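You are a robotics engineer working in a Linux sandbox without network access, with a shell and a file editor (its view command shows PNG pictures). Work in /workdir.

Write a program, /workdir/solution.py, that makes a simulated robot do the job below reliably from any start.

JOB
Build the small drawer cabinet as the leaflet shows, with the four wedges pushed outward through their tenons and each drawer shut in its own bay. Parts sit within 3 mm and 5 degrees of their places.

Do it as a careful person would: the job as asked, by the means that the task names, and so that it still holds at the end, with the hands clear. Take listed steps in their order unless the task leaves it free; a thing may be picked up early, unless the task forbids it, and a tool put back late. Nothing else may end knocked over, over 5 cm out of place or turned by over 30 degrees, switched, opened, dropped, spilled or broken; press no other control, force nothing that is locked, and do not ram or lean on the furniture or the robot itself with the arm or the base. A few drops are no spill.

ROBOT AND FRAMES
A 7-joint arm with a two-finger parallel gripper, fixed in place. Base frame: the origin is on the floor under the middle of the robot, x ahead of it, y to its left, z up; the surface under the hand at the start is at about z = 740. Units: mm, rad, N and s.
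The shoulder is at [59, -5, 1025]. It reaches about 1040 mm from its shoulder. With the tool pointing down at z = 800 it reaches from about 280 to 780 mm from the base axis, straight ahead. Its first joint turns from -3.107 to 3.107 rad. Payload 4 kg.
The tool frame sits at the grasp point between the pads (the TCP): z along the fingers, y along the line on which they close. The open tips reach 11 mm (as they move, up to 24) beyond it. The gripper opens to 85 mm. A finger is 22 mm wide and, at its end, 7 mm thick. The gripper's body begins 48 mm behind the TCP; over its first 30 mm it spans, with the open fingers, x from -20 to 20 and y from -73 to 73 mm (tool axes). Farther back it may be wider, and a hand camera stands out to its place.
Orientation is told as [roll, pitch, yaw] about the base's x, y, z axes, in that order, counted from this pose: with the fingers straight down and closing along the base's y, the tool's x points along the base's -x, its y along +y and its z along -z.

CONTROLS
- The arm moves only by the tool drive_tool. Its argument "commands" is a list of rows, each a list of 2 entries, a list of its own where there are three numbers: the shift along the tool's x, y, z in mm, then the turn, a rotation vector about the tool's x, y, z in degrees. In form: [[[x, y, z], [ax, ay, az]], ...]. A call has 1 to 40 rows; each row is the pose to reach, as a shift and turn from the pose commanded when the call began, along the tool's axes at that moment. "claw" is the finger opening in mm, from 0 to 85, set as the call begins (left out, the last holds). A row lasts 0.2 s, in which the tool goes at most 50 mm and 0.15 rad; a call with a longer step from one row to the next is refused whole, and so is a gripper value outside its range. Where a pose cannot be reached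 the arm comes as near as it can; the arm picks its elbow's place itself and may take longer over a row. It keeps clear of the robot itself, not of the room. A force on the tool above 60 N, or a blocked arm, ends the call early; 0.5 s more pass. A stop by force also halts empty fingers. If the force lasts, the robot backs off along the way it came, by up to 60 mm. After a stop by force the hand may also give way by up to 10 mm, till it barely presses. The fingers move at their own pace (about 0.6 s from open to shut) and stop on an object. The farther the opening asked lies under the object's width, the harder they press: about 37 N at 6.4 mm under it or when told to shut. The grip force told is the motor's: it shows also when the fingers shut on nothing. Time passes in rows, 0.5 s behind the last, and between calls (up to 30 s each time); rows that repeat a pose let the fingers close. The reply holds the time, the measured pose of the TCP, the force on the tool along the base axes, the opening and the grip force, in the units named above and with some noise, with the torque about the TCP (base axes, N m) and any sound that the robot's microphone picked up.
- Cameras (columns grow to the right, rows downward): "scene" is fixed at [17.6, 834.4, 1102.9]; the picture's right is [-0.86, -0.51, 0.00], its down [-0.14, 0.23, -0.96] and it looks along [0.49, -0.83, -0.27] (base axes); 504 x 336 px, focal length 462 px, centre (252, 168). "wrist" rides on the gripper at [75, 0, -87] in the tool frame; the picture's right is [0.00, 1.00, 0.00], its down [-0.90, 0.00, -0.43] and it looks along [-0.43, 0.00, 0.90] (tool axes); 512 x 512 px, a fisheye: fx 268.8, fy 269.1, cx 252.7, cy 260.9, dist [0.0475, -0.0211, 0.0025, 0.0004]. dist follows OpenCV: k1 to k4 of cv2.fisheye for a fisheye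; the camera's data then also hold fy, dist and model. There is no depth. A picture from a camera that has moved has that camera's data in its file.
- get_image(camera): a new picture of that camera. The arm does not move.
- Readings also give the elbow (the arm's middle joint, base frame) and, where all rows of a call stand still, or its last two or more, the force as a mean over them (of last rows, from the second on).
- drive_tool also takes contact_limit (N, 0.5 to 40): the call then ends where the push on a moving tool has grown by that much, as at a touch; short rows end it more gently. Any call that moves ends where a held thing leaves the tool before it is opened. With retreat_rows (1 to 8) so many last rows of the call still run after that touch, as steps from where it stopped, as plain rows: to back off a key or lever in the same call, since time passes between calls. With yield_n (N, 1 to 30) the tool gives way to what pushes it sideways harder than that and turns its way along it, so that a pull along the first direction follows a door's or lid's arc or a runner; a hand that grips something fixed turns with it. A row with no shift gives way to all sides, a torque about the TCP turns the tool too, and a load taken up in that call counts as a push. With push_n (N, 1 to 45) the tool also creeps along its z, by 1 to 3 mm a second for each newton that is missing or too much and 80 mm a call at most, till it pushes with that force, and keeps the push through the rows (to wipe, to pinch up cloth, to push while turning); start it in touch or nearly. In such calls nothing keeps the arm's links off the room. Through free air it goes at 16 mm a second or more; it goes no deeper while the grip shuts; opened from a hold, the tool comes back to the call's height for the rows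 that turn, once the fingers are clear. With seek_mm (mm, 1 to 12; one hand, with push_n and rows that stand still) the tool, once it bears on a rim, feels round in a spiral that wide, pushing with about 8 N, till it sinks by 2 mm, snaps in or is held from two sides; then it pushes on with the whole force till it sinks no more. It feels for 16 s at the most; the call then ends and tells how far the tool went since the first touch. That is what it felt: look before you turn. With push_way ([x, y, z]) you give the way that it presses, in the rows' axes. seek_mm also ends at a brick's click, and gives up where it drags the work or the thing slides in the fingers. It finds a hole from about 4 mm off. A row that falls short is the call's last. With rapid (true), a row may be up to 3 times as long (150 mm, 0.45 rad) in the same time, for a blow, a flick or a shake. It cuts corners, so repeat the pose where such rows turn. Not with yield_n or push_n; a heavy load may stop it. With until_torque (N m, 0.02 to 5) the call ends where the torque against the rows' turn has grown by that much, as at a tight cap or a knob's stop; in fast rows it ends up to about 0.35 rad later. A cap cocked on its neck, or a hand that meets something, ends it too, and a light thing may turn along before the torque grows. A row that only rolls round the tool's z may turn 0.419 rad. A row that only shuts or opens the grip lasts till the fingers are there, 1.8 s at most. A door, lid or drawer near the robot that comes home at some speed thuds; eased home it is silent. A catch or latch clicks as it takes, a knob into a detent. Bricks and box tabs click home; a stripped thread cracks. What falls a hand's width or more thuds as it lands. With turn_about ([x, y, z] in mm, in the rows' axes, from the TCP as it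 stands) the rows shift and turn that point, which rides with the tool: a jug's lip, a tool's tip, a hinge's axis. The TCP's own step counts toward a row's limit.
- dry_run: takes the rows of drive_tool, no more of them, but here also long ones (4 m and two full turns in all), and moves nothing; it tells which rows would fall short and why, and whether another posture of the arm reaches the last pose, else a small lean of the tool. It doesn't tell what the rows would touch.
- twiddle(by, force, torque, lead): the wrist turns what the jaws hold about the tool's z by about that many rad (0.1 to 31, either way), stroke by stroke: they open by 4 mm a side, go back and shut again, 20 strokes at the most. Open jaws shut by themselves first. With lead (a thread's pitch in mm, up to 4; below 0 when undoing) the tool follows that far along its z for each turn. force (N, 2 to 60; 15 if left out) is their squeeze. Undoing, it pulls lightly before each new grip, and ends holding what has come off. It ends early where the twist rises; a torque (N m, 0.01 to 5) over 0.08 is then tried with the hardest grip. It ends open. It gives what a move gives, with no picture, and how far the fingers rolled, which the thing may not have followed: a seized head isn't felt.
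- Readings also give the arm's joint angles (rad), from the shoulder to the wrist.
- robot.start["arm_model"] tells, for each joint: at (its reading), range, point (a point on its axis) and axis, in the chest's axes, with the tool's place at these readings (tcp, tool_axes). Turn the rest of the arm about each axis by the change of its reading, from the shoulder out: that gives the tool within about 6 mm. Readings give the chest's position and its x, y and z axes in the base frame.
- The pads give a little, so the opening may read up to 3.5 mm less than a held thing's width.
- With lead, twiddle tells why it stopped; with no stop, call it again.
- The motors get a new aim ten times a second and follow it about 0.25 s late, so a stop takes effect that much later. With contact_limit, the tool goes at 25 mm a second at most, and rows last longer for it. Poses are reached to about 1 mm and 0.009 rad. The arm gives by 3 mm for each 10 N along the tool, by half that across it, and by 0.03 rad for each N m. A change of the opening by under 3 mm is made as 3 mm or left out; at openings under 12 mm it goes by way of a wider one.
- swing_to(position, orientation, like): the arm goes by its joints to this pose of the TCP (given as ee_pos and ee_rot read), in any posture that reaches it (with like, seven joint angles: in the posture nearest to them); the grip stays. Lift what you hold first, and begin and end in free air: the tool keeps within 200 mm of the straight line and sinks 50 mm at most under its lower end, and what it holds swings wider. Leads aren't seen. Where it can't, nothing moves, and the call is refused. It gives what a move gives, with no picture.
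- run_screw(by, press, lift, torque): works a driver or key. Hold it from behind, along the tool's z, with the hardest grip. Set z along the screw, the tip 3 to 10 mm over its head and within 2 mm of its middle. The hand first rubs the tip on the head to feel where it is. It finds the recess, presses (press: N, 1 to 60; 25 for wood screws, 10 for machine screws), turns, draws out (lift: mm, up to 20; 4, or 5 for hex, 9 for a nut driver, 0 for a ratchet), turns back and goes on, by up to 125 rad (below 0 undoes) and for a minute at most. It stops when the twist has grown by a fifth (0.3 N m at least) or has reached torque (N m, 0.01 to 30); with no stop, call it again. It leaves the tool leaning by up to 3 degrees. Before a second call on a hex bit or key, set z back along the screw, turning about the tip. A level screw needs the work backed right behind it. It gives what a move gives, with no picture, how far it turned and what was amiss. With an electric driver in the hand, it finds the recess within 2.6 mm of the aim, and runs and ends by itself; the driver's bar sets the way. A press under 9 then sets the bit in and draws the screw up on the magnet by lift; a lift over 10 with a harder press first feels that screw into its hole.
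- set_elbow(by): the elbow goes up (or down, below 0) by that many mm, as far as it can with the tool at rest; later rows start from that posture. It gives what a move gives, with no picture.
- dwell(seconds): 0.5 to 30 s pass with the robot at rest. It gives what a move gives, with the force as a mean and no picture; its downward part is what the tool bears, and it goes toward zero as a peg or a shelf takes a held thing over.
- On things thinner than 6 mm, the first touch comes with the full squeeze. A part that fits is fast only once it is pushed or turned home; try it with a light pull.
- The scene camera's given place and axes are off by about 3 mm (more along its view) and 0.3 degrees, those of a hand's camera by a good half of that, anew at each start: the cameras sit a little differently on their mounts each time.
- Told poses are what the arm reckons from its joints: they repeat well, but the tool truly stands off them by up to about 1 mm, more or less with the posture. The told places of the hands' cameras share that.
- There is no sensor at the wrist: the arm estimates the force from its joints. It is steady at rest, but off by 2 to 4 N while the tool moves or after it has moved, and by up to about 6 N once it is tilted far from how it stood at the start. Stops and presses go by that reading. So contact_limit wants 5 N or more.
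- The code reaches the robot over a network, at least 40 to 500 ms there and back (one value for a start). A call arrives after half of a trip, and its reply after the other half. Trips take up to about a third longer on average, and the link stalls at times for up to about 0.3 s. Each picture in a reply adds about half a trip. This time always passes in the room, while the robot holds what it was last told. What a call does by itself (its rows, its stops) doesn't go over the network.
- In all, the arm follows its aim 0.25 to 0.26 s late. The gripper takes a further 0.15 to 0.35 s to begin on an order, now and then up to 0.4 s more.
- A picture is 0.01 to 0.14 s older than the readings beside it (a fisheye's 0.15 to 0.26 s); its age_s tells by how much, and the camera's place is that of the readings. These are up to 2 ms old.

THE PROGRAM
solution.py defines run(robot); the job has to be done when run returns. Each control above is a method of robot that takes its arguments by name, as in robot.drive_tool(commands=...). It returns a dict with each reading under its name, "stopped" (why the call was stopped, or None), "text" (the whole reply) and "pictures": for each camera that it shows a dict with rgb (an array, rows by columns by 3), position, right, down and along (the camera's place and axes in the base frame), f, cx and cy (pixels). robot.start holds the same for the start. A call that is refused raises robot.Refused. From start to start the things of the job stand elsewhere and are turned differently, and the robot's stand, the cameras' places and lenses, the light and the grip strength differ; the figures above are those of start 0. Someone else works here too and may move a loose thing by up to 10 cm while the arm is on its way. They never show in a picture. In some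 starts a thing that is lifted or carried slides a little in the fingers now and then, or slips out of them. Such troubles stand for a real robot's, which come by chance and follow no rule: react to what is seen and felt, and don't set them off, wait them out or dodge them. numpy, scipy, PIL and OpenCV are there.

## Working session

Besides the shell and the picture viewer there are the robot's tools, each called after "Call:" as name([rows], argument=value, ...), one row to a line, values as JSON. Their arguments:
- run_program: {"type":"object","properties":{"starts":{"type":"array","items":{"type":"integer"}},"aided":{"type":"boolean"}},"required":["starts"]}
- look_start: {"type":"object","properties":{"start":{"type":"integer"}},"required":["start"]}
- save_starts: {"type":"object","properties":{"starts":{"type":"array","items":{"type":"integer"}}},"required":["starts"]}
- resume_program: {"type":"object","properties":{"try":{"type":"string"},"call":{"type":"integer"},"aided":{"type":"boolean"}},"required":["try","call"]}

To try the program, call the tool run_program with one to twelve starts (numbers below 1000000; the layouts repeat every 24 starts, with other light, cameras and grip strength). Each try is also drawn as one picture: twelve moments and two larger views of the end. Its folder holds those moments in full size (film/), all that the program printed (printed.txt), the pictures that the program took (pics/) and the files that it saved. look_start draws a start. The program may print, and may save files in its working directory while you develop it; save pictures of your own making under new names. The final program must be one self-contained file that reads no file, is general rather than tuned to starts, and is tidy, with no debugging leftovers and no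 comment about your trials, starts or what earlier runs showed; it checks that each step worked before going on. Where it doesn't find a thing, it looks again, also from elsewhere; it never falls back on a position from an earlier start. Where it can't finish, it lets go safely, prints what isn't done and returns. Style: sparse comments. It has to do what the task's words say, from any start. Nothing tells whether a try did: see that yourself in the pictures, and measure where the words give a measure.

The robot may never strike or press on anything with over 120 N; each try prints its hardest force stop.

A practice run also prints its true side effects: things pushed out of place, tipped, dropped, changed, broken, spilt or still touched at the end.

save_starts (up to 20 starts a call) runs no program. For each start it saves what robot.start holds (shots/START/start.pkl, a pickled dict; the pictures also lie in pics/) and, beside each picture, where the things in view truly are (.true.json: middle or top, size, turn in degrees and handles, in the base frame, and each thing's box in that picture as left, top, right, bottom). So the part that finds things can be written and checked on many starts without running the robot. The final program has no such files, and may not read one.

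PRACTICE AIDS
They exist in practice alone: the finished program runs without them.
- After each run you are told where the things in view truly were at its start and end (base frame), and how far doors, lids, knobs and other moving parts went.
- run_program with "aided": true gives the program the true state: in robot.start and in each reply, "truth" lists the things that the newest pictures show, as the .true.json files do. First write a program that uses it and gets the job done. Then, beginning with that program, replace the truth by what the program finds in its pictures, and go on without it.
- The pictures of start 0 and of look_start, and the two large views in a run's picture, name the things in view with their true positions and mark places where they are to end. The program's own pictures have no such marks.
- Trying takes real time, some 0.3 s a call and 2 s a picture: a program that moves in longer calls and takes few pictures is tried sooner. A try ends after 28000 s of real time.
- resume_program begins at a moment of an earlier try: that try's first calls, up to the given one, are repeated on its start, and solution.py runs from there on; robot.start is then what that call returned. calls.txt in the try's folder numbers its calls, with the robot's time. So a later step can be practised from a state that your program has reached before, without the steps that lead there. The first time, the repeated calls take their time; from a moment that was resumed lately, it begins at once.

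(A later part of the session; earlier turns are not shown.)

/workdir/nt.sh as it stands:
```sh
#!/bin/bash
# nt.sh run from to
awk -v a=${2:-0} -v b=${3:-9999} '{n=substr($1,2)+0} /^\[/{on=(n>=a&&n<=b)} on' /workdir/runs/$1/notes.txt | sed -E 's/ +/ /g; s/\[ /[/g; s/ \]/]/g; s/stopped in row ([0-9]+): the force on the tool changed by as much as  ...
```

```bash
cd /workdir && cat src/g_job*; cat debug.py
```

```text
# ---------------------------------------------------------------- the job

# how far a part that was let go may lie from its seat: along and about its own axes
LEEWAY = {'divider': ((2, 6, 7), (7, 1.5, 1.5)), 'back': ((1.5, 1.5, 12), (1, 1, 0.5)),
          'top': ((1.5, 1.5, 10), (4, 3, 0.5))}

Fitted = namedtuple('Fitted', 'thing grip turn')


class Builder(Worker):
    def __init__(self, robot):
        super().__init__(robot)
        self.done, self.fitted, self.seat, self.plan = 0, {}, SEATS[0], None
        self.site, self.view, self.sight, self.agrees = None, None, 0.0, True

    def seat_for(self, thing):
        return [seat for seat in (*SEATS, self.seat) if seat.kind == thing.kind][-1]

    def fetch(self, thing, site):
        """Lays a thing where it is in no one's way and can be taken to its seat, or a step nearer to that."""
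        T, grip = self.layout.spot(thing, self.seat_for(thing), site)
        note('fetch', thing.kind, pose(inv(self.layout.room) @ thing.T), pose(inv(self.layout.room) @ T), tool_state(thing.T @ grip.T), grip.width)  # dbg
        self.carry(thing, grip, T)
        thing.racked = False

    def clear_away(self, things, site):
        for thing in things:
            self.inspect(thing)
            self.fetch(thing, site)

    def place_plinth(self):
        layout, plinth = self.layout, self.layout.cabinet
        self.inspect(plinth)
        if layout.site_price(plinth.T) < 14:
            return
        _, site, grip = layout.site()
        if grip is None:
            raise Trouble('there is no good place for the plinth')
        note('site', pose(inv(layout.room) @ site))  # dbg
        crowd = layout.crowd(moved_balls(site, plinth.shape.balls()), 9, plinth)
        if crowd:
            self.clear_away(crowd, site)
            self.inspect(plinth)
        self.carry(plinth, grip, site)
        self.inspect(plinth)

    def lay_out(self):
        """Fetches the loose parts that the cabinet would hem in later."""
        layout, site = self.layout, self.layout.cabinet.T
        for thing in [t for t in layout.things if not t.racked and t is not layout.cabinet]:
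            stage = Thing('plinth', site, STAGES[self.seat_for(thing).index])
            if layout.picks(thing, layout.solids(thing)):
                if not layout.picks(thing, layout.solids(thing, layout.cabinet, extra=stage.boxes())):
                    self.clear_away([thing], site)

    def choose(self, seat):
        """The thing for a seat, looked at from near by, with the grip and the turn to put it in with."""
        layout, site = self.layout, self.layout.cabinet.T
        loose = [t for t in layout.things if not t.racked and t is not layout.cabinet]
        crowd = layout.crowd(layout.way_in(site, seat), 6, layout.cabinet) + [t for t in loose if layout.fallen(t)]
        queue = [t for t in crowd if t.kind == seat.kind] or layout.queue(seat.kind, site)
        thing = next((t for t in queue if layout.cheapest(t.T, site, seat, layout.solids(t)) < np.inf), queue[0])
        self.clear_away([t for t in dict.fromkeys(crowd) if t is not thing], site)
        for _ in range(6):
            self.inspect(thing)
            plans = layout.plans(thing.T, site, seat, layout.solids(thing))
            if plans:
                return Fitted(thing, *plans[0][1:])
            T = thing.T if thing.racked else None
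            if not thing.racked and layout.cheapest(None, site, seat, layout.solids(thing)) < np.inf:
                self.fetch(thing, site)
                continue
            blockers = [t for t in loose if t is not thing
                        and layout.cheapest(T, site, seat, layout.solids(thing, t)) < np.inf]
            if not blockers and layout.cheapest(T, site, seat, layout.solids(thing, *loose)) < np.inf:
                blockers = sorted((t for t in loose if t is not thing),
                                  key=lambda t: np.linalg.norm(t.centre - (site @ seat.T if T is None else T)[:3, 3]))
            if blockers:
                self.clear_away(blockers[:1], site)
            else:
                self.fetch(thing, site)
        raise Trouble(f'the {seat.name} is out of reach')

    def see_cabinet(self, view):
        """Measures the cabinet in a close picture. Tells whether it is about where it was."""
        cabinet = self.layout.cabinet
        cover = self.layout.cover(cabinet)
        fit = Fit([view], cabinet.shape, cabinet.T, spread(0.9, 0.9, 0.3, 0, 0, 0.25), cover, (0, 0, 0), False)
        wide = Fit([view], cabinet.shape, cabinet.T, spread(13, 13, 0.3, 0, 0, 4), cover, (0, 0, 0))
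        note('cabinet', round(fit.score, 2), round(wide.score, 2), fit.count, pose(inv(cabinet.T) @ fit.T)[[0, 1, 2, 5]], pose(inv(cabinet.T) @ wide.T)[[0, 1, 5]], versus(cabinet, fit.T))  # dbg
        if fit.count < 60:
            return True
        near = np.less(apart(cabinet.T, wide.T), (3.5, 1.2)).all()
        if near and wide.count > 200 and wide.score > max(0.55, fit.score + 0.1):
            fit, cabinet.T = wide, level(wide.T, cabinet.T)
        if fit.score < max(0.3, 0.7 * wide.score):
            return False
        self.site = fit.T
        return True

    def overlook(self, thing, earlier=(), side=(0, -0.6, 0.8)):
        """Measures the cabinet from the front and above, looking at one of its parts."""
        cabinet = self.layout.cabinet
        view = self.watch(thing, 250, earlier, side=cabinet.T[:3, :3] @ side)
        cover = self.layout.cover(cabinet)
        fit = Fit([view], cabinet.shape, cabinet.T, spread(10, 10, 0, 0, 0, 3), cover, (0, 0, 0))
        note('overlook', round(fit.score, 2), fit.count, pose(inv(cabinet.T) @ fit.T)[[0, 1, 5]], versus(cabinet, fit.T))  # dbg
        if fit.score < 0.4:
            starts = [cabinet.T @ frame((x, y, 0), yaw) for x, y, yaw in grid(*[span(-100, 100, 40)] * 2, (-14, 0, 14))]
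            fit = max((Fit([view], cabinet.shape, T, spread(22, 22, 0, 0, 0, 8), cover, (0, 0, 0)) for T in starts),
                      key=lambda fit: fit.score * (fit.count > 100))
            if fit.score < 0.4:
                raise Trouble('the cabinet is not where it was')
        cabinet.T = self.site = fit.T
        return view

    def measure(self):
        """Looks at the held part and the cabinet."""
        self.check_grip()
        self.view = self.arm.look()
        self.sight = self.see_held(self.view)
        self.agrees = self.see_cabinet(self.view)

    def tool_for(self, T):
        """The tool's pose with the held part at a pose in the plinth's frame."""
        return self.site @ T @ frame(yaw=self.plan.turn) @ inv(self.hold)

    def square_wedge(self, seat):
        """Lays the held wedge on the top and grips it afresh, so that it lies flat."""
        arm = self.arm
        low = self.tool_for(shifted(seat.T, seat.ready))
        arm.move(shifted(low, 12 * Z), 12)
        arm.drive(line(arm.aim, low, 3) + [low], contact_limit=7.0)
        self.check_grip()
        T = arm.tool @ self.hold
        arm.claw(release_opening(self.grip))
        T = level(T, self.site @ seat.T)
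        arm.drive([T @ self.grip.T] * 2)
        arm.claw(0)
        self.hold = self.gripped = shifted(inv(self.grip.T), (inv(arm.tool) @ T @ self.grip.T)[:3, 3] * (1, 0, 1))

    def push(self, seat, poses, step, limit):
        """Takes the held part through poses in the plinth's frame. Returns how far it stays short of the last."""
        arm = self.arm
        lean = (arm.tool - arm.aim)[:3, :3] @ self.hold[:3, 3]
        stops = [arm.aim] + [shifted(self.tool_for(T), -lean) for T in poses]
        rows = [T for A, B in zip(stops, stops[1:]) for T in line(A, B, step)]
        through = arm.drive(rows + rows[-1:], contact_limit=limit)
        self.measure()
        missing = (poses[-1] - inv(self.site) @ self.held.T)[:3, 3]
        note('pushed', through, 'F', arm.force, 'missing', missing, 'lean', lean, versus(self.held))  # dbg
        return missing @ seat.way

    def enter(self, seat, offset, trust):
        """One go at the seat, from where the part waits. Tells whether it went in."""
        arm, poses = self.arm, [shifted(T, offset) for T in entry_poses(seat)]
        self.measure()
        if not (self.agrees or trust):
            return False
        if seat.kind == 'wedge':
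            self.square_wedge(seat)
        arm.move(self.tool_for(poses[0]), 14)
        self.measure()
        if self.has_slid(self.view):
            note('SLID')  # dbg
            raise Trouble(f'the {seat.name} has slid in the fingers')
        if not (self.agrees or trust):
            return False
        arm.move(self.tool_for(poses[0]), 8)
        note('ready', seat.name, pose(inv(self.tool_for(poses[0])) @ arm.tool), 'F', arm.force)  # dbg
        sight, trust = self.sight, trust or seat.way[2]
        if poses[1:]:
            short = self.push(seat, poses[1:], 2.0, 9.0)
            if seat.kind == 'back' and self.sight < 0.6 * sight:
                raise Trouble('the back has turned in the fingers')
            if short > 3 or not (self.agrees or trust):
                return False
        short = self.push(seat, [shifted(seat.T, seat.free + 1.2 * seat.way)], 4.5 if poses[1:] else 2.0, 12.0)
        return short < (9 if seat.kind in EDGE_ON else 3) and (self.agrees or trust)

    def back_out(self, seat):
        """Draws the hand back along the way in, to where the part waits."""
        arm, axes = self.arm, self.site[:3, :3]
        offset = (inv(self.site) @ arm.tool @ self.hold - seat.T)[:3, 3]
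        depth = (offset - seat.ready) @ seat.way
        if depth > 0.5:
            arm.move(shifted(arm.aim, -axes @ seat.way * depth), 6)
        if np.linalg.norm(offset - seat.wait) > 6:
            arm.move(shifted(arm.aim, axes @ (seat.wait - seat.ready)), 14)

    def put_in(self, seat):
        """Tries the held part in its seat, a little to each side where it doesn't go in at once."""
        cabinet, across, trust = self.layout.cabinet, np.cross(seat.way, Y if seat.kind == 'wedge' else X), False
        for a, b in [(0, 0), (0, 0), (0, 0), (1, 1), (-1, -1), (1, -1), (-1, 1)][:3 if seat.kind in EDGE_ON else 7]:
            self.site = cabinet.T
            then = [self.tool_for(T) for T in (entry_poses(seat)[0], shifted(seat.T, seat.free + seat.way))]
            self.go(self.tool_for(shifted(seat.T, seat.wait)), then)
            try:
                if self.enter(seat, 0.9 * (a * across + b * np.cross(across, seat.way)), trust):
                    return self.release(seat)
            except Trouble:
                if self.gripping():
                    self.back_out(seat)
                raise
            note('MISS', self.agrees)  # dbg
            self.back_out(seat)
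            if not (self.agrees and seat.way[2]):
                before = cabinet.T
                self.overlook(cabinet)
                trust = not self.agrees and apart(before, cabinet.T, seat.T[:3, 3])[0] < 2.5
        raise Trouble(f'the {seat.name} does not go in')

    def release(self, seat):
        way = {'shelf': (0, -14, 44), **dict.fromkeys(DRAWERS, (0, -40, 30))}.get(seat.kind, Z * max(self.grip.away[2], 45))
        self.fitted[seat.index], self.held.racked = self.plan, False
        self.let_go(self.site[:3, :3] @ way)

    def shut(self, thing, seat):
        """Pushes a drawer or a shelf home with the fingertips."""
        layout, arm = self.layout, self.arm
        site = layout.cabinet.T
        out = min(0.0, (inv(site) @ thing.T)[1, 3] - seat.T[1, 3])
        for grip in layout.pushers(site, seat, layout.solids(thing)):
            start, end = (site @ seat.T @ shifted(grip.T, Y * y) for y in (out - 24, 0.8))
            if self.reach(start, [end], grip.width):
                note('shut', tool_state(grip.T), grip.width, out)  # dbg
                arm.drive(line(arm.aim, end, 4) + [end], contact_limit=14.0)
                arm.move(shifted(end, -35 * site[:3, 1]), 12)
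                thing.T = site @ seat.T
                return
        raise Trouble(f'the {seat.name} cannot be pushed home')

    def is_seated(self, seat):
        """Looks whether a part sits in its place. One that two pictures show elsewhere gets that pose."""
        (thing, _, turn), views, along = self.fitted[seat.index], [], np.abs(seat.way @ seat.T[:3, :3])
        side = (-0.55 if seat.T[0, 3] > 0 else 0.55, -0.4, 0.75) if seat.kind == 'divider' else (0, -0.6, 0.8)
        shifts, turns = LEEWAY.get(seat.kind, (1.5 + 9 * along, (1, 1, 1)))
        for _ in range(2):
            views.append(self.overlook(thing, views, side))
            site, cover = self.layout.cabinet.T, self.layout.cover(thing)
            home = site @ seat.T @ frame(yaw=turn)
            fit = Fit(views[-1:], thing.shape, home, spread(1, 1, 1, 0.7, 0.7, 0.7), cover, coarse=False)
            loose = Fit(views[-1:], thing.shape, shifted(home, -5 * site[:3, :3] @ seat.way),
                        spread(*shifts, *turns), cover)
            note('seated', seat.name, round(fit.score, 2), round(loose.score, 2), fit.count, pose(inv(home) @ fit.T), pose(inv(home) @ loose.T), versus(thing, home))  # dbg
            if fit.score > 0.33 and (loose.score < fit.score + 0.12 or np.less(apart(home, loose.T), 2.2).all()):
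                thing.T = home
                return True
        if loose.score < 0.36:
            thing.lost = True
            raise Trouble(f'the {seat.name} has left its place')
        thing.T = loose.T
        return False

    def secure(self, seat):
        """Sees to it that a part which was put in sits in its place."""
        thing, grip, _ = self.plan = self.fitted[seat.index]
        for _ in range(4):
            out = apart(thing.T, self.layout.cabinet.T @ seat.T)[0]
            if out < 12 and self.is_seated(seat):
                return
            note('REDO' if out < 12 else 'open')  # dbg
            if seat.kind in PUSHED:
                self.shut(thing, seat)
            else:
                self.take(thing, grip._replace(opening=release_opening(grip)), squared=True)
                del self.fitted[seat.index]
                self.back_out(seat)
                self.put_in(seat)
        raise Trouble(f'the {seat.name} does not sit in its place')

    def build(self, seat):
        layout, self.seat = self.layout, seat
        if seat.index not in self.fitted:
            thing, grip, turn = self.plan = self.choose(seat)
            note('==', seat.name, tool_state(thing.T @ grip.T), grip.opening, turn)  # dbg
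            self.take(thing, grip)
            self.lift()
            self.put_in(seat)
        self.secure(seat)
        layout.things.remove(self.plan.thing)
        self.done = len(self.fitted)
        layout.cabinet.shape = STAGES[self.done]

    def recheck(self, seat):
        """Looks again at a part that may have crept out since it was put in."""
        layout, (thing, _, turn) = self.layout, self.fitted[seat.index]
        thing.T = seat_pose(layout.cabinet.T, seat, turn, 0 * Z)
        layout.things.append(thing)
        layout.cabinet.shape = assembly(other for other in SEATS if other is not seat)
        self.insist(self.build, seat)

    def slots(self, thing):
        """The free places in the rack that a part fits in, and places on its way into the seat."""
        poses, seat = super().slots(thing), self.seat
        if self.plan and self.plan.thing is thing:
            poses += [seat_pose(self.layout.cabinet.T, seat, self.plan.turn, -seat.way * depth)
                      for depth in span(0, -seat.ready @ seat.way - 4, 7)[:1 if seat.way[2] else None]]
        return poses

    def in_rack(self, thing, T):
        return lean_of(T) < 10 and any(apart(T, slot)[0] < 25 for slot in super().slots(thing))

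    def put_back(self):
        """Gets the held part out of the hand, onto the table or into the rack."""
        thing, layout = self.held, self.layout
        thing.T, T = self.arm.tool @ self.hold, thing.origin
        if thing.kind in ('divider', 'wedge', *PUSHED):
            T, thing.racked = layout.spot(thing, self.seat_for(thing), layout.cabinet.T, self.grip)[0], False
        else:
            thing.racked = self.in_rack(thing, T)
        self.set_down(T, 90 if thing.kind == 'back' else 45)

    def recover(self):
        """After a step that failed: gets the hand empty, and finds out where things are."""
        if self.gripping():
            self.put_back()
        elif self.held:
            self.held.T, self.held.lost = self.arm.tool @ self.hold, True
            self.unwind()
            self.held = None
        for thing in [t for t in self.layout.things if t.lost]:
            self.seek(thing)
            if self.plan and self.plan.thing is thing:
                self.fitted.pop(self.seat.index, None)
                if thing.racked and not self.in_rack(thing, thing.T):
                    self.fitted[self.seat.index], thing.racked = self.plan, False
        self.overlook(self.layout.cabinet)

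    def insist(self, step, *args):
        for attempt in range(8):
            try:
                if attempt and step != self.survey:
                    self.recover()
                return step(*args)
            except (Trouble, self.arm.robot.Refused) as trouble:
                note('TROUBLE', trouble, [l.split()[-1] for l in traceback.format_exc().splitlines() if l.startswith('  File')][1:])  # dbg
                reason = str(trouble)
        raise Failure(reason)

    def prepare(self):
        if resumed(self): return  # dbg
        self.calibrate()
        self.insist(self.survey)
        experiment(self)  # dbg
        self.insist(self.place_plinth)
        self.insist(self.lay_out)

    def work(self):
        self.prepare()
        while self.done < len(SEATS):
            if checkpoint(self): return  # dbg
            self.insist(self.build, SEATS[self.done])
        if checkpoint(self): return  # dbg
        for seat in SEATS:
            if seat.kind in ('wedge', *PUSHED):
                self.recheck(seat)

    def withdraw(self):
        """Leaves nothing in the hand, and the hand clear of everything."""
        with contextlib.suppress(Trouble, self.arm.robot.Refused):
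            if self.gripping():
                self.put_back()
        with contextlib.suppress(Trouble, self.arm.robot.Refused):
            if self.gripping():
                self.set_down(self.held.origin)
        self.unwind()


def run(robot):
    builder = Builder(robot)
    try:
        builder.work()
    except (Failure, Trouble, robot.Refused) as reason:
        note('FAILED', reason)  # dbg
        print(f'Stopped: {reason}. Not done:', ', '.join(seat.name for seat in SEATS[builder.done:]) or 'the last check')
    builder.withdraw()


# ---------------------------------------------------------------- debugging
import pickle, time, traceback
np.set_printoptions(precision=2, suppress=True, linewidth=200)
REC = None
def pose(T): return np.r_[T[:3, 3], np.degrees(Rotation.from_matrix(T[:3, :3]).as_euler('xyz'))]
def note(*a):
    if REC is not None:
        s = '[%d %.0f] ' % (len(REC.log), max([d.get('clock', 0) for _, _, d in REC.log[-6:]])) + ' '.join(str(x) for x in a)
        REC.notes.append(s)
        if REC.echo: print(s)
class Recorder:
    def __init__(s, robot, echo=False):
        s.robot, s.start, s.Refused, s.log, s.notes, s.echo = robot, robot.start, robot.Refused, [], [], echo
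        s.keep('start', {}, robot.start)
    def keep(s, name, kw, d):
        e = dict(d); e['pictures'] = {c: {k: v for k, v in p.items() if k != 'rgb'} for c, p in (d.get('pictures') or {}).items()}
        s.log.append((name, kw, e))
    def __getattr__(s, name):
        def call(**kw):
            try: d = getattr(s.robot, name)(**kw)
            except s.Refused as e:
                s.log.append((name, kw, {'refused': str(e)})); note('REFUSED', e); raise
            s.keep(name, kw, d); return d
        return call
    def truth(s):
        return [d['truth'] for _, _, d in s.log if 'truth' in d]
plain_run = run
def run(robot):
    global REC
    REC = Recorder(robot)
    if STATE is not None: REC.start = dict(STATE['start'], pictures={'wrist': STATE['wrist']})
    t = time.time(); c = time.process_time()
    try: plain_run(REC)
    except Exception: note(traceback.format_exc()); print(traceback.format_exc()[-150:])
    finally:
        note('wall %.0f cpu %.0f' % (time.time() - t, time.process_time() - c))
        pickle.dump(REC.log, open('log.pkl', 'wb')); open('notes.txt', 'w').write('\n'.join(REC.notes) + '\n')
LIMIT = 99
NAMES = {'plinth': ('cabinet plinth', 12), 'left side': ('left cabinet side', 86.5), 'right side': ('right cabinet side', 86.5), 'back': ('white back panel', 75.5), 'divider': ('brown divider', 24.5),
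         'shelf': ('lipped shelf', 11.5), 'top': ('crested top board', 29), 'wedge': ('dark wedge', 8), **{d: (d, 20) for d in DRAWERS}}
def versus(thing, T=None):
    if REC is None or not REC.truth(): return ''
    T = thing.T if T is None else T; name, z = NAMES[thing.kind]; c = apply(T, (0, -8 if thing.kind in DRAWERS else 0, z))
    ts = [t for t in REC.truth()[-1] if t['name'] == name]
    if not ts: return ''
    t = min(ts, key=lambda t: np.linalg.norm(c - t['centre']))
    if np.linalg.norm(c - t['centre']) > 30: return 'true?'
    return 'err %s %.0f tilt %s' % (np.round(c - t['centre'], 1), np.degrees(wrap(np.radians(yaw_of(T) + 90 * (thing.kind == 'wedge') - t['yaw']))), t['tilt'])
STATE = None
def checkpoint(b):
    L = b.layout
    plain = {k: v for k, v in vars(b).items() if k not in ('arm', 'chain', 'layout', 'finder', 'held', 'hold', 'grip', 'gripped', 'feet', 'fitted', 'plan', 'view', 'seat')}
    plain['fitted'] = {k: (f.thing.kind, tuple(f.grip), f.turn) for k, f in b.fitted.items()}
    state = dict(wrist={k: v for k, v in REC.start['pictures']['wrist'].items() if k != 'rgb'}, start={k: v for k, v in REC.start.items() if k not in ('pictures', 'truth')} if STATE is None else STATE['start'], aim=b.arm.aim, mount=b.arm.mount, hand_eye=b.arm.hand_eye, finder=vars(b.finder),
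                 room=L.room, walls=L.walls, furniture=L.furniture, things=[(t is L.cabinet, {k: v for k, v in vars(t).items() if k != 'shape'}) for t in L.things], plain=plain,
                 q=b.arm.q, gap=b.arm.gap, tool=b.arm.tool)
    calls = sum('refused' not in d for _, _, d in REC.log) - 1
    pickle.dump(state, open('state_%02d.pkl' % b.done, 'wb')); note('CHECKPOINT', b.done, 'calls', calls)
    return b.done >= LIMIT
def restore(b, s):
    b.arm.aim, b.arm.hand_eye, b.arm.q, b.arm.gap, b.arm.tool = s['aim'], s['hand_eye'], s['q'], s['gap'], s['tool']; b.arm.mount[:] = s['mount']
    b.finder = Finder.__new__(Finder); vars(b.finder).update(s['finder']); vars(b).update(s['plain'])
    b.fitted = {k: Fitted(Thing(f[0], np.eye(4)), Grip(*f[1]), f[2]) for k, f in b.fitted.items()}
    L = b.layout; L.room, L.walls, L.furniture, L.things = s['room'], s['walls'], s['furniture'], []
    for is_cabinet, d in s['things']:
        t = Thing(d['kind'], d['T']); vars(t).update(d); L.things.append(t)
        if is_cabinet: L.cabinet, t.shape = t, STAGES[b.done]
def resumed(b):
    if STATE is None: return False
    restore(b, STATE); return True
def experiment(b): pass
```

```bash
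cd /workdir && ./r fin.py runs/023_start{13,15,17,19,20,23} 2>&1 | tail -30; for s in 12 14 16 18 19 21 22; do echo == $s; grep -E 'TROUBLE|no route|no view|REFUSED|SLID|REDO|MISS|FAILED|wall' runs/023_start$s/notes.txt | cut -c1-170 | head -12; done; ./r ev.py runs/023_start* 2>&1 | tail -40
```

```text
023_start13 17 back:0,1,0 lower sh:0,2,-0 wedge:-0,1,1 wedge:-1,-0,1 wedge:2,1,1 red draw:1,2,0 yellow d:0,2,0 | unseen []
023_start15 17 back:-0,2,0 lower sh:-0,2,0 lower di:-1,2,0 upper sh:-0,2,0 upper di:-0,2,0 top:0,1,1 wedge:1,1,1 wedge:-1,1,1 wedge:1,1,1 wedge:-2,1,1 blue dra:-1,3,0 | unseen [15, 16]
023_start17 17 left sid:-0,-1,-0 wedge:-2,-2,1 wedge:-2,-2,1 | unseen [16]
023_start19 16 back:-2,1,0 bottom d:-1,1,-0 lower sh:-1,-3,0 lower di:-1,-2,0 wedge:-1,0,1 | unseen [15]
023_start20 17 left sid:-0,-1,0 lower sh:-0,-2,0 lower di:-0,-3,0 top:-0,-1,1 wedge:-1,-2,1 wedge:2,0,1 wedge:-0,-2,1 | unseen []
023_start23 17 wedge:2,1,1 wedge:1,2,1 | unseen [15, 16]
== 12
[52 113] TROUBLE the plinth is not where it was ['place_plinth', 'inspect']
[85 197] TROUBLE the right side has left its place ['build', 'secure', 'is_seated']
[112 309] TROUBLE the right side has left its place ['build', 'secure', 'is_seated']
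[136 412] TROUBLE the right side has left its place ['build', 'secure', 'is_seated']
[158 493] TROUBLE the right side has left its place ['build', 'secure', 'is_seated']
[182 592] TROUBLE the right side has left its place ['build', 'secure', 'is_seated']
[196 642] TROUBLE the right side has left its place ['build', 'secure', 'is_seated']
[218 740] TROUBLE the right side has left its place ['build', 'secure', 'is_seated']
[239 821] TROUBLE the right side has left its place ['build', 'secure', 'is_seated']
[239 821] FAILED the right side has left its place
[241 827] wall 1079 cpu 318
== 14
[47 100] MISS False
[271 566] TROUBLE there is no way to move the wedge on ['build', 'choose', 'fetch', 'spot']
[276 574] TROUBLE there is no way to move the wedge on ['build', 'choose', 'fetch', 'spot']
[280 580] TROUBLE there is no way to move the wedge on ['build', 'choose', 'fetch', 'spot']
[284 587] TROUBLE there is no way to move the wedge on ['build', 'choose', 'fetch', 'spot']
[288 593] TROUBLE there is no way to move the wedge on ['build', 'choose', 'fetch', 'spot']
[292 600] TROUBLE there is no way to move the wedge on ['build', 'choose', 'fetch', 'spot']
[296 606] TROUBLE there is no way to move the wedge on ['build', 'choose', 'fetch', 'spot']
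[300 613] TROUBLE there is no way to move the wedge on ['build', 'choose', 'fetch', 'spot']
[300 613] FAILED there is no way to move the wedge on
[302 620] wall 742 cpu 70
== 16
[96 219] TROUBLE the cabinet is not where it was ['build', 'secure', 'is_seated', 'overlook']
[99 245] TROUBLE the cabinet is not where it was ['recover', 'overlook']
[101 270] TROUBLE the cabinet is not where it was ['recover', 'overlook']
[103 294] TROUBLE the cabinet is not where it was ['recover', 'overlook']
[105 319] TROUBLE the cabinet is not where it was ['recover', 'overlook']
[107 347] TROUBLE the cabinet is not where it was ['recover', 'overlook']
[109 372] TROUBLE the cabinet is not where it was ['recover', 'overlook']
[111 397] TROUBLE the cabinet is not where it was ['recover', 'overlook']
[111 397] FAILED the cabinet is not where it was
[113 427] wall 638 cpu 203
== 18
[43 84] no view
[45 91] REFUSED it found no way there; nothing moved
[47 94] REFUSED it found no way there; nothing moved
[295 600] TROUBLE the wedge is not where it was ['build', 'choose', 'inspect']
[316 658] TROUBLE the wedge has moved ['build', 'choose', 'fetch', 'carry', 'take']
[326 688] TROUBLE the wedge could not be gripped ['build', 'choose', 'fetch', 'carry', 'take']
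[342 748] TROUBLE the wedge has moved ['build', 'choose', 'fetch', 'carry', 'take']
[348 772] TROUBLE the wedge has moved ['build', 'choose', 'fetch', 'carry', 'take']
[353 791] TROUBLE the wedge has moved ['build', 'choose', 'fetch', 'carry', 'take']
[363 820] TROUBLE the wedge could not be gripped ['build', 'choose', 'fetch', 'carry', 'take']
[385 897] TROUBLE the wedge has moved ['build', 'choose', 'fetch', 'carry', 'take']
[385 897] FAILED the wedge has moved
== 19
[345 809] no route [712.44 599.8  814.16 180.   -55.    21.04] [ 0.78  1.23  0.23  0.45 -0.24  1.13  0.06]
[347 820] TROUBLE the arm finds no way ['build', 'choose', 'fetch', 'carry', 'take', 'go']
[439 1077] TROUBLE the cabinet is not where it was ['build', 'secure', 'is_seated', 'overlook']
[444 1118] TROUBLE the cabinet is not where it was ['build', 'secure', 'is_seated', 'overlook']
[448 1155] TROUBLE the cabinet is not where it was ['build', 'secure', 'is_seated', 'overlook']
[452 1191] TROUBLE the cabinet is not where it was ['build', 'secure', 'is_seated', 'overlook']
[456 1227] TROUBLE the cabinet is not where it was ['build', 'secure', 'is_seated', 'overlook']
[460 1264] TROUBLE the cabinet is not where it was ['build', 'secure', 'is_seated', 'overlook']
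[464 1300] TROUBLE the cabinet is not where it was ['build', 'secure', 'is_seated', 'overlook']
[468 1336] TROUBLE the cabinet is not where it was ['build', 'secure', 'is_seated', 'overlook']
[468 1336] FAILED the cabinet is not where it was
[470 1374] wall 1692 cpu 462
== 21
[175 356] MISS True
[185 368] MISS True
[192 375] MISS False
[198 392] TROUBLE the cabinet is not where it was ['build', 'put_in', 'overlook']
[207 442] TROUBLE the cabinet is not where it was ['recover', 'overlook']
[210 477] TROUBLE the cabinet is not where it was ['recover', 'overlook']
[212 509] TROUBLE the cabinet is not where it was ['recover', 'overlook']
[214 540] TROUBLE the cabinet is not where it was ['recover', 'overlook']
[216 572] TROUBLE the cabinet is not where it was ['recover', 'overlook']
[218 604] TROUBLE the cabinet is not where it was ['recover', 'overlook']
[220 635] TROUBLE the cabinet is not where it was ['recover', 'overlook']
[220 635] FAILED the cabinet is not where it was
== 22
[103 209] REDO
[145 296] TROUBLE the shelf has moved ['build', 'take']
[364 726] no route [ 270.5   299.26  816.22 -180.     24.   -169.3 ] [ 1.71  0.37  0.85  2.19 -0.46  0.42 -3.06]
[367 742] TROUBLE the arm finds no way ['build', 'take', 'go']
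[376 759] no route [ 270.51  299.1   816.22 -180.     24.   -169.22] [ 1.72  0.45  0.73  2.42 -0.77  0.1  -3.04]
[380 764] TROUBLE the arm finds no way ['build', 'take', 'go']
[389 780] no route [ 270.46  299.28  816.22 -180.     24.   -169.2 ] [ 1.73  0.46  0.76  2.41 -0.97  0.13 -2.8 ]
[396 805] TROUBLE the blue drawer could not be gripped ['build', 'take']
[400 814] REFUSED 479.3900588753482 is not a number from -400 to 400
[400 814] TROUBLE 479.3900588753482 is not a number from -400 to 400 ['recover', 'seek', '<genexpr>', 'nearby', 'watch', 'reach', 'raise_elbow', 'call', 'call', '_answer'
[404 821] REFUSED 473.7964765321823 is not a number from -400 to 400
[404 821] TROUBLE 473.7964765321823 is not a number from -400 to 400 ['recover', 'seek', '<genexpr>', 'nearby', 'watch', 'reach', 'raise_elbow', 'call', 'call', '_answer'
   12
   carries
   slide white back panel call 98 carry 3 +6  [0.  0.9 0.1] tilt 0>2
   slide dark wedge call 259 carry 11 +2  [ 2.1  0.9 -0.1] tilt 0>0
023_start19
   23
   carries
   slide white back panel call 72 carry 3 +6  [-0.4  0.6  1. ] tilt 0>2
023_start20
   23
   carries
   slide right cabinet side call 30 carry 1 +3  [-0.5  0.   4.4] tilt 0>0
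   slide white back panel call 72 carry 3 +4  [2.  0.2 5.1] tilt 0>3
   slide white back panel call 74 carry 3 +6  [ 0.9 -0.2  0. ] tilt 3>5
   slide white back panel call 80 carry 3 +12 touch [-2.  -0.1 -1.7] tilt 5>0
   slide white back panel call 97 carry 4 +6  [ 0.4 -0.2  0.8] tilt 0>2
   slide lipped shelf call 156 carry 7 +3  [0.4 0.3 3.7] tilt 0>2
   slide dark wedge call 257 carry 12 +3  [-0.4  0.   1.6] tilt 0>2
023_start21
   8
   carries
   slide white back panel call 85 carry 4 +6  [-0.3  0.3 -0. ] tilt 0>2
   slide brown divider call 167 carry 8 +1  [ 0.9 -1.2 12.2] tilt 0>22
   slide brown divider call 194 carry 8 +28  [-0.8  0.6 -2.3] tilt 22>18
023_start22
   19
   carries
   slide right cabinet side call 29 carry 1 +1  [ 0.3  0.5 21.6] tilt 0>0
   slide white back panel call 71 carry 3 +6  [ 0.2 -0.7  0.7] tilt 0>2
   slide brown divider call 91 carry 4 +2  [-2.5 -0.5  3.1] tilt 0>5
   slide brown divider call 96 carry 4 +7 touch [ 0.6  0.4 -0.1] tilt 5>7
   slide brown divider call 182 carry 8 +3  [ 0.2 -0.9  4.5] tilt 0>0
   slide crested top board call 242 carry 11 +3  [-1.4  0.2  3. ] tilt 0>1
023_start23
   26
   carries
   OUT dark wedge call 47 carry 2 z 815
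   slide dark wedge call 72 carry 3 +2  [-1.4  0.6  3.4] tilt 1>3
   slide brown divider call 250 carry 12 +1  [ 0.9 -0.5  2. ] tilt 0>0
   slide dark wedge call 398 carry 21 +2  [0.5 0.8 1.4] tilt 0>2
```

```bash
cd /workdir && W=230 ./nt.sh 023_start12 0 90; ./r ev.py runs/023_start12; ls runs/023_start12 runs/023_start12/film
```

```text
[4 10] calibrated 0.92 [1.78 0.49 -0.66 -0.01 0.08 0.05]
[8 16] find kit [(0.57, 0.08, 502), (0.54, 0.74, 2030), (0.46, 0.14, 671), (0.42, 0.09, 785), (0.36, 0.09, 1018), (0.35, 0.23, 1052), (0.32, 0.38, 1950), (0.3, 0.08, 625)]
[16 28] find plinth [(0.88, 0.63, 995), (0.87, 0.92, 904), (0.5, 0.17, 911)]
[18 32] follow plinth 0.95 336 [-0.54 -0.29 -0.86 0 0 0.07] err [-0 -0.2 -1.5] -0 t0
[18 32] inspect plinth 0.95 0.18 err [-0 -0.2 -1.5] -0 t0
[18 32] height 738.519439028618
[18 32] find top [(0.89, 0.94, 793), (0.54, 0.3, 709), (0.52, 0.25, 801)]
[18 32] find shelf [(0.9, 0.82, 788), (0.88, 0.79, 820), (0.48, 0.46, 810), (0.47, 0.41, 820)]
[18 32] find blue drawer [(0.98, 0.71, 603)]
[18 32] find red drawer [(0.86, 0.71, 436)]
[18 32] find yellow drawer [(0.9, 0.68, 293), (0.33, 0.27, 664)]
[18 32] find wedge [(0.97, 0.84, 152), (0.96, 0.75, 212), (0.96, 0.83, 216), (0.95, 0.71, 239), (0.85, 0.27, 216), (0.73, 0.23, 249)]
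[18 32] left side [-117 0 24 0 0 0.] err [-0 -1.1 0.5] 0 t0
[18 32] right side [-67 0 24 0 0 0.] err [0.4 -1.4 0.5] 0 t0
[18 32] back [295 73 6 0 0 0.] err [0.1 -0.6 -0.5] 0 t0
[18 32] divider [-15 0 10 0 0 0.] err [0.2 -1.2 -0.5] 0 t0
[18 32] divider [29 0 10 0 0 0.] err [0.3 -1.3 -0.5] 0 t0
[18 32] divider [73 0 10 0 0 0.] err [0.4 -1.4 -0.5] 0 t0
[18 32] divider [117 0 10 0 0 0.] err [0.5 -1.5 -0.5] 0 t0
[18 32] plinth [301.65 -71.07 0 0 0 2.7] err [-0 -0.2 0.] -0 t0
[18 32] top [544.72 92.26 0 0 0 176.63] err [0.4 -0.4 0.] 180 t0
[18 32] shelf [597.28 -157.84 0 0 0 -7.17] err [0.8 -1.5 0.5] -0 t0
[18 32] shelf [612.14 -35.71 0 0 0 3.16] err [0.6 -0.6 0.5] 0 t0
[18 32] blue drawer [-185.64 124.74 0 0 0 -167.81] err [0.9 -0.6 0.] 0 t0
[18 32] red drawer [-23.7 -146.72 0 0 0 115.27] err [1.8 -1.5 0.] -1 t0
[18 32] yellow drawer [125.39 -181.3 0 0 0 87.29] 
[18 32] wedge [309.84 -169.31 0 0 0 -104.46] true?
[18 32] wedge [102.83 249.04 0 0 0 124.39] err [-0.5 -0.2 0.] 0 t0
[18 32] wedge [279.99 173.71 0 0 0 -59.26] true?
[18 32] wedge [436.88 -171.83 0 0 0 172.8] err [1.4 -0.1 0.] -2 t0
[19 40] elbow 69 10 [-0.84 0.86 -0.93 2.45 -0.02 -0.2 1.24] [-0.48 0.65 -0.39 2.46 1.13 -0.46 0.06] [0.27 -0.27 -0.46 0.03 -0.01 0.1]
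[21 42] follow plinth 0.74 336 [-0.03 -0.71 0 0 0 0.01] err [-0.5 -0.7 0.] -0 t0
[21 42] follow wedge 0.84 66 [1.05 1.5 0 0 0 1.22] err [-0.4 -0.2 0.] -1 t0
[21 42] inspect plinth 0.74 0.18 err [-0.5 -0.8 0.] -0 t0
[21 42] site [301.68 -71.78 0 0 0 20.]
[23 46] follow plinth 0.55 296 [0.05 0.92 0 0 0 -0.02] err [0.1 -0.1 0.] -0 t0
[23 46] follow wedge 0.05 84 [0.21 -0.3 0 0 0 2.19] true?
[23 46] find wedge []
[25 51] gripped plinth gap 59.3 off [-0.2 -0.31 -0.05 0.11 -0.17 -0.15] F [-0.8 -0.6 -0.2]
[27 55] elbow 28 1 [0.07 0.76 -0.67 1.67 0.56 0.93 -0.12] [0.42 0.65 -0.09 1.68 0.07 0.82 0.3] [0.04 -0.79 -0.15 0.11 -0.17 -0.15]
[29 57] held plinth 0.89 0.89 272 [-0.01 0.14 -0.63 0.21 -0.09 -0.] [-0 0.15 -0.64 0.23 -0.09 -0.] err [-0.6 -1.1 -0.4] -0 t0 nominal err [-0.6 -1.2 0.2] -0 t0
[31 61] stop touch row 8 off 9.3 2.2 [0.2 -0.4 -0.7] [0.35 0.76 -0.18 1.68 0.14 0.74 0.55]
[35 67] follow plinth 0.39 336 [-1.95 3.19 0 0 0 -1.18] err [1.1 2 -8.] -1 t4
[35 67] find plinth [(0.68, 0.22, 336), (0.51, 0.31, 336), (0.33, 0.18, 311)]
[36 72] elbow 62 2 [-0.82 0.84 -0.89 2.46 0.12 -0.21 1.1] [-0.32 0.61 -0.16 2.47 1.22 -0.59 -0.03] [-0.35 -0.13 0.18 -0.08 0.05 -0.19]
[38 76] find plinth [(0.77, 0.48, 336), (0.53, 0.28, 297), (0.5, 0.23, 252)]
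[40 80] follow plinth 0.43 336 [-1.59 1.51 0 0 0 -0.31] err [0.7 0.3 -8.] -0 t4
[40 80] find plinth [(0.69, 0.43, 336), (0.48, 0.25, 322), (0.47, 0.22, 312)]
[42 85] find plinth [(0.84, 0.55, 336), (0.51, 0.28, 297), (0.5, 0.19, 311)]
[42 85] moved plinth [-2 -1.23 0 0 0 0.81]
[43 86] elbow 65 65 [1.07 0.77 1.26 1.34 -0.72 1.52 -3.06] [1.06 0.77 1.25 1.34 -0.72 1.52 -3.06] [0.45 -0.21 -0.2 0.17 -0.17 -0.1]
[45 96] follow plinth 0.4 336 [0.05 4.48 0 0 0 -2.04] err [1 2 -8.] -1 t4
[45 96] find plinth [(0.69, 0.31, 336), (0.5, 0.21, 336), (0.34, 0.18, 314)]
[46 100] elbow 62 1 [-0.82 0.84 -0.89 2.47 0.14 -0.22 1.09] [-0.29 0.61 -0.12 2.48 1.22 -0.62 -0.03] [-0.04 -0.46 0.21 -0.21 0.08 0.1]
[48 104] find plinth [(0.79, 0.47, 336), (0.53, 0.22, 266), (0.52, 0.29, 291)]
[50 108] follow plinth 0.43 336 [0.28 2.72 0 0 0 -1.1] err [0.5 0.3 -8.] -0 t4
[50 108] find plinth [(0.71, 0.43, 336), (0.5, 0.22, 311), (0.48, 0.19, 318)]
[52 113] find plinth [(0.84, 0.54, 336), (0.52, 0.19, 310), (0.49, 0.29, 292)]
[52 113] moved plinth [0.45 -0.31 0 0 0 -0.05]
[52 113] TROUBLE the plinth is not where it was ['place_plinth', 'inspect']
[53 115] elbow 65 65 [1.06 0.77 1.26 1.35 -0.72 1.52 -3.06] [1.06 0.76 1.25 1.35 -0.72 1.52 -3.06] [-0.16 0.01 0.15 -0.09 -0 0.06]
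[55 116] locate plinth 10 [(0.66, 0.46, 0.9, 0, 0), (0.64, 0.45, 0.9, 0, 0), (0.21, 0.28, 0.4, 0, 0), (0.21, 0.27, 0.4, 0, 0), (0.12, 0.22, 0.2, 0, 9)]
[56 120] elbow 66 66 [1.05 0.78 1.24 1.36 -0.73 1.5 -3.05] [1.05 0.78 1.24 1.36 -0.73 1.5 -3.05] [-0 0.13 -0.05 -0.09 -0.01 0.01]
[60 135] locate plinth 4 [(0.63, 0.36, 0.8, 0, 0), (0.46, 0.35, 0.8, 0, 0), (0.14, 0.18, 0.5, 0, 0), (0.09, 0.19, 0.5, 0, 0)]
[60 135] examine [(1.19, 0.91, 0.9, [484.0, 223.0, 747.0, -0.0, 4.0, -25.0]), (0.97, 0.86, 0.9, [484.0, 223.0, 747.0, 0.0, -4.0, 155.0])] err [-0.9 -1.2 -1.1] 0 t4
[61 149] elbow 67 67 [-0.46 0.69 -1.24 1.9 0.77 0.76 3.05] [-0.46 0.69 -1.24 1.9 0.77 0.76 3.05] [0.3 -0.12 -0.23 0.11 0.09 0.08]
[63 150] overlook 0.94 336 [-0 0.08 0.06] err [-0.9 -1.1 -1.1] 0 t4
[63 150] CHECKPOINT 0 calls 62
[64 154] elbow 79 68 [-0.49 0.73 -1.31 1.9 0.84 0.81 3.] [-0.47 0.69 -1.25 1.9 0.77 0.77 3.05] [-0.01 0.41 0.04 0.1 0.09 0.05]
[66 157] follow right side 0.58 225 [-0.16 0.35 -0.04 0.02 0.04 0.12] err [0.5 -1.1 0.5] 0 t0
[66 157] follow red drawer 0.87 218 [0.62 0.49 0 0 0 0.65] err [1.6 -0.7 0.] -0 t0
[66 157] == right side [277.53 533.8 936.39 2.36 0.] 80 0
[67 160] elbow 26 0 [0.78 0.82 -0.69 1.13 0.5 1.35 1.35] [1.06 0.72 -0.05 1.15 0.04 1.27 1.65] [-0.06 -0.57 0.26 0.03 0.14 -0.05]
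[69 162] follow right side 0.61 260 [-0.52 -0.32 -0.02 -0.04 0.14 -0.12] err [0.1 -1.1 0.4] 0 t0
[71 167] gripped right side gap 65.9 off [0.09 -0.53 0.06 -0.02 -0.07 0.07] F [0.9 -0.9 -0.2]
[74 175] held right side 0.77 0.77 310 [-0.15 0.58 -0.08 0.21 -0.01 0.02] [-0.14 0.58 -0.09 0.21 -0.01 0.02] err [-0.1 -0.2 -0.3] 0 t4 nominal err [-0.1 -0.5 -0.3] 0 t4
[74 175] cabinet 0.93 0.93 258 [-0.41 0.1 0.05 -0.04] [-0.44 0.11 -0.05] err [-1.2 -0.8 -1.] 0 t4
[76 177] held right side 0.78 0.78 310 [-0.13 0.6 -0.09 0.22 -0.01 0.02] [-0.13 0.59 -0.09 0.21 -0.01 0.02] err [-0.2 -0.2 -0.2] 0 t4 nominal err [-0.2 -0.5 -0.1] 0 t4
[76 177] cabinet 0.94 0.94 253 [-0.12 0.1 0.04 -0.05] [-0.13 0.1 -0.06] err [-1 -0.9 -1.1] 0 t4
[77 179] ready right side [0.42 -0.07 0.28 0.12 -0.17 0.1] F [0.1 0.3 -1.5]
[79 182] held right side 0.78 0.79 302 [-0.14 0.55 -0.04 0.2 -0.02 0.02] [-0.14 0.56 -0.04 0.21 -0.03 0.02] err [-0.1 -0.8 -0.5] 0 t4 nominal err [-0 -1.1 -0.5] 0 t4
[79 182] cabinet 0.89 0.89 229 [-0.21 -0.21 0.06 -0.12] [-0.22 -0.22 -0.17] err [-0.2 -1.2 -1.] 0 t4
[79 182] pushed True F [0.2 -1.7 3.] missing [-0.12 0.37 -2.36] lean [0.31 -0.54 -0.03] err [-0.1 -0.8 -0.5] 0 t4
[83 190] overlook 0.89 306 [0.14 -0.03 -0.18] err [0.2 -1.2 -1.1] 0 t4
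[83 190] seated right side 0.26 0.34 218 [0.91 0.09 0.41 -0.45 -0.4 0.51] [1.33 -0.28 2.59 -0.25 -0.28 0.82] err [-5.7 2.4 -0.7] 0 t8
[85 197] overlook 0.86 308 [-0.03 -0.82 0.07] err [-0.2 -1.9 -1.1] 0 t4
[85 197] seated right side 0.22 0.3 124 [1.19 0.23 -0.08 0.21 -0.45 -0.12] [-0.31 -1.44 13.48 -0.96 0.36 -0.62] err [-6 1.8 -0.7] 0 t8
[85 197] TROUBLE the right side has left its place ['build', 'secure', 'is_seated']
[86 200] elbow 44 1 [0.7 0.68 1.1 1.35 -0.94 1.53 -1.38] [0.23 0.5 0.18 1.33 -0.45 1.24 -1.71] [0.21 0 -0.11 -0.04 -0.04 -0.07]
[88 202] locate right side 25 [(0.4, 0.32, 0.6, 4, 24), (0.21, 0.26, -0.1, 90, 15), (0.09, 0.21, 0.2, 90, 15), (0.06, 0.18, -0.1, 90, 15), (0.06, 0.12, -0.1, 90, 15)]
[90 210] locate right side 25 [(0.46, 0.3, 0.9, 90, 15), (0.43, 0.29, 0.8, 90, 15), (0.41, 0.39, 0.3, 90, 15), (0.39, 0.27, 0.6, 4, 24), (0.39, 0.28, 0.7, 90, 15)]
023_start12
   2
   carries
   slide cabinet plinth call 31 carry 1 +6 touch [ 0.  -1.2  1.1] tilt 0>4
   slide right cabinet side call 73 carry 2 +2  [-0.  -0.5  0.1] tilt 0>4
runs/023_start12:
calls.txt
film
film.png
log.pkl
notes.txt
pics
printed.txt
solution.py
state_00.pkl

runs/023_start12/film:
00_0s.png
01_28s.png
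02_59s.png
03_96s.png
04_128s.png
05_167s.png
06_217s.png
07_301s.png
08_395s.png
09_535s.png
10_690s.png
11_827s.png
```

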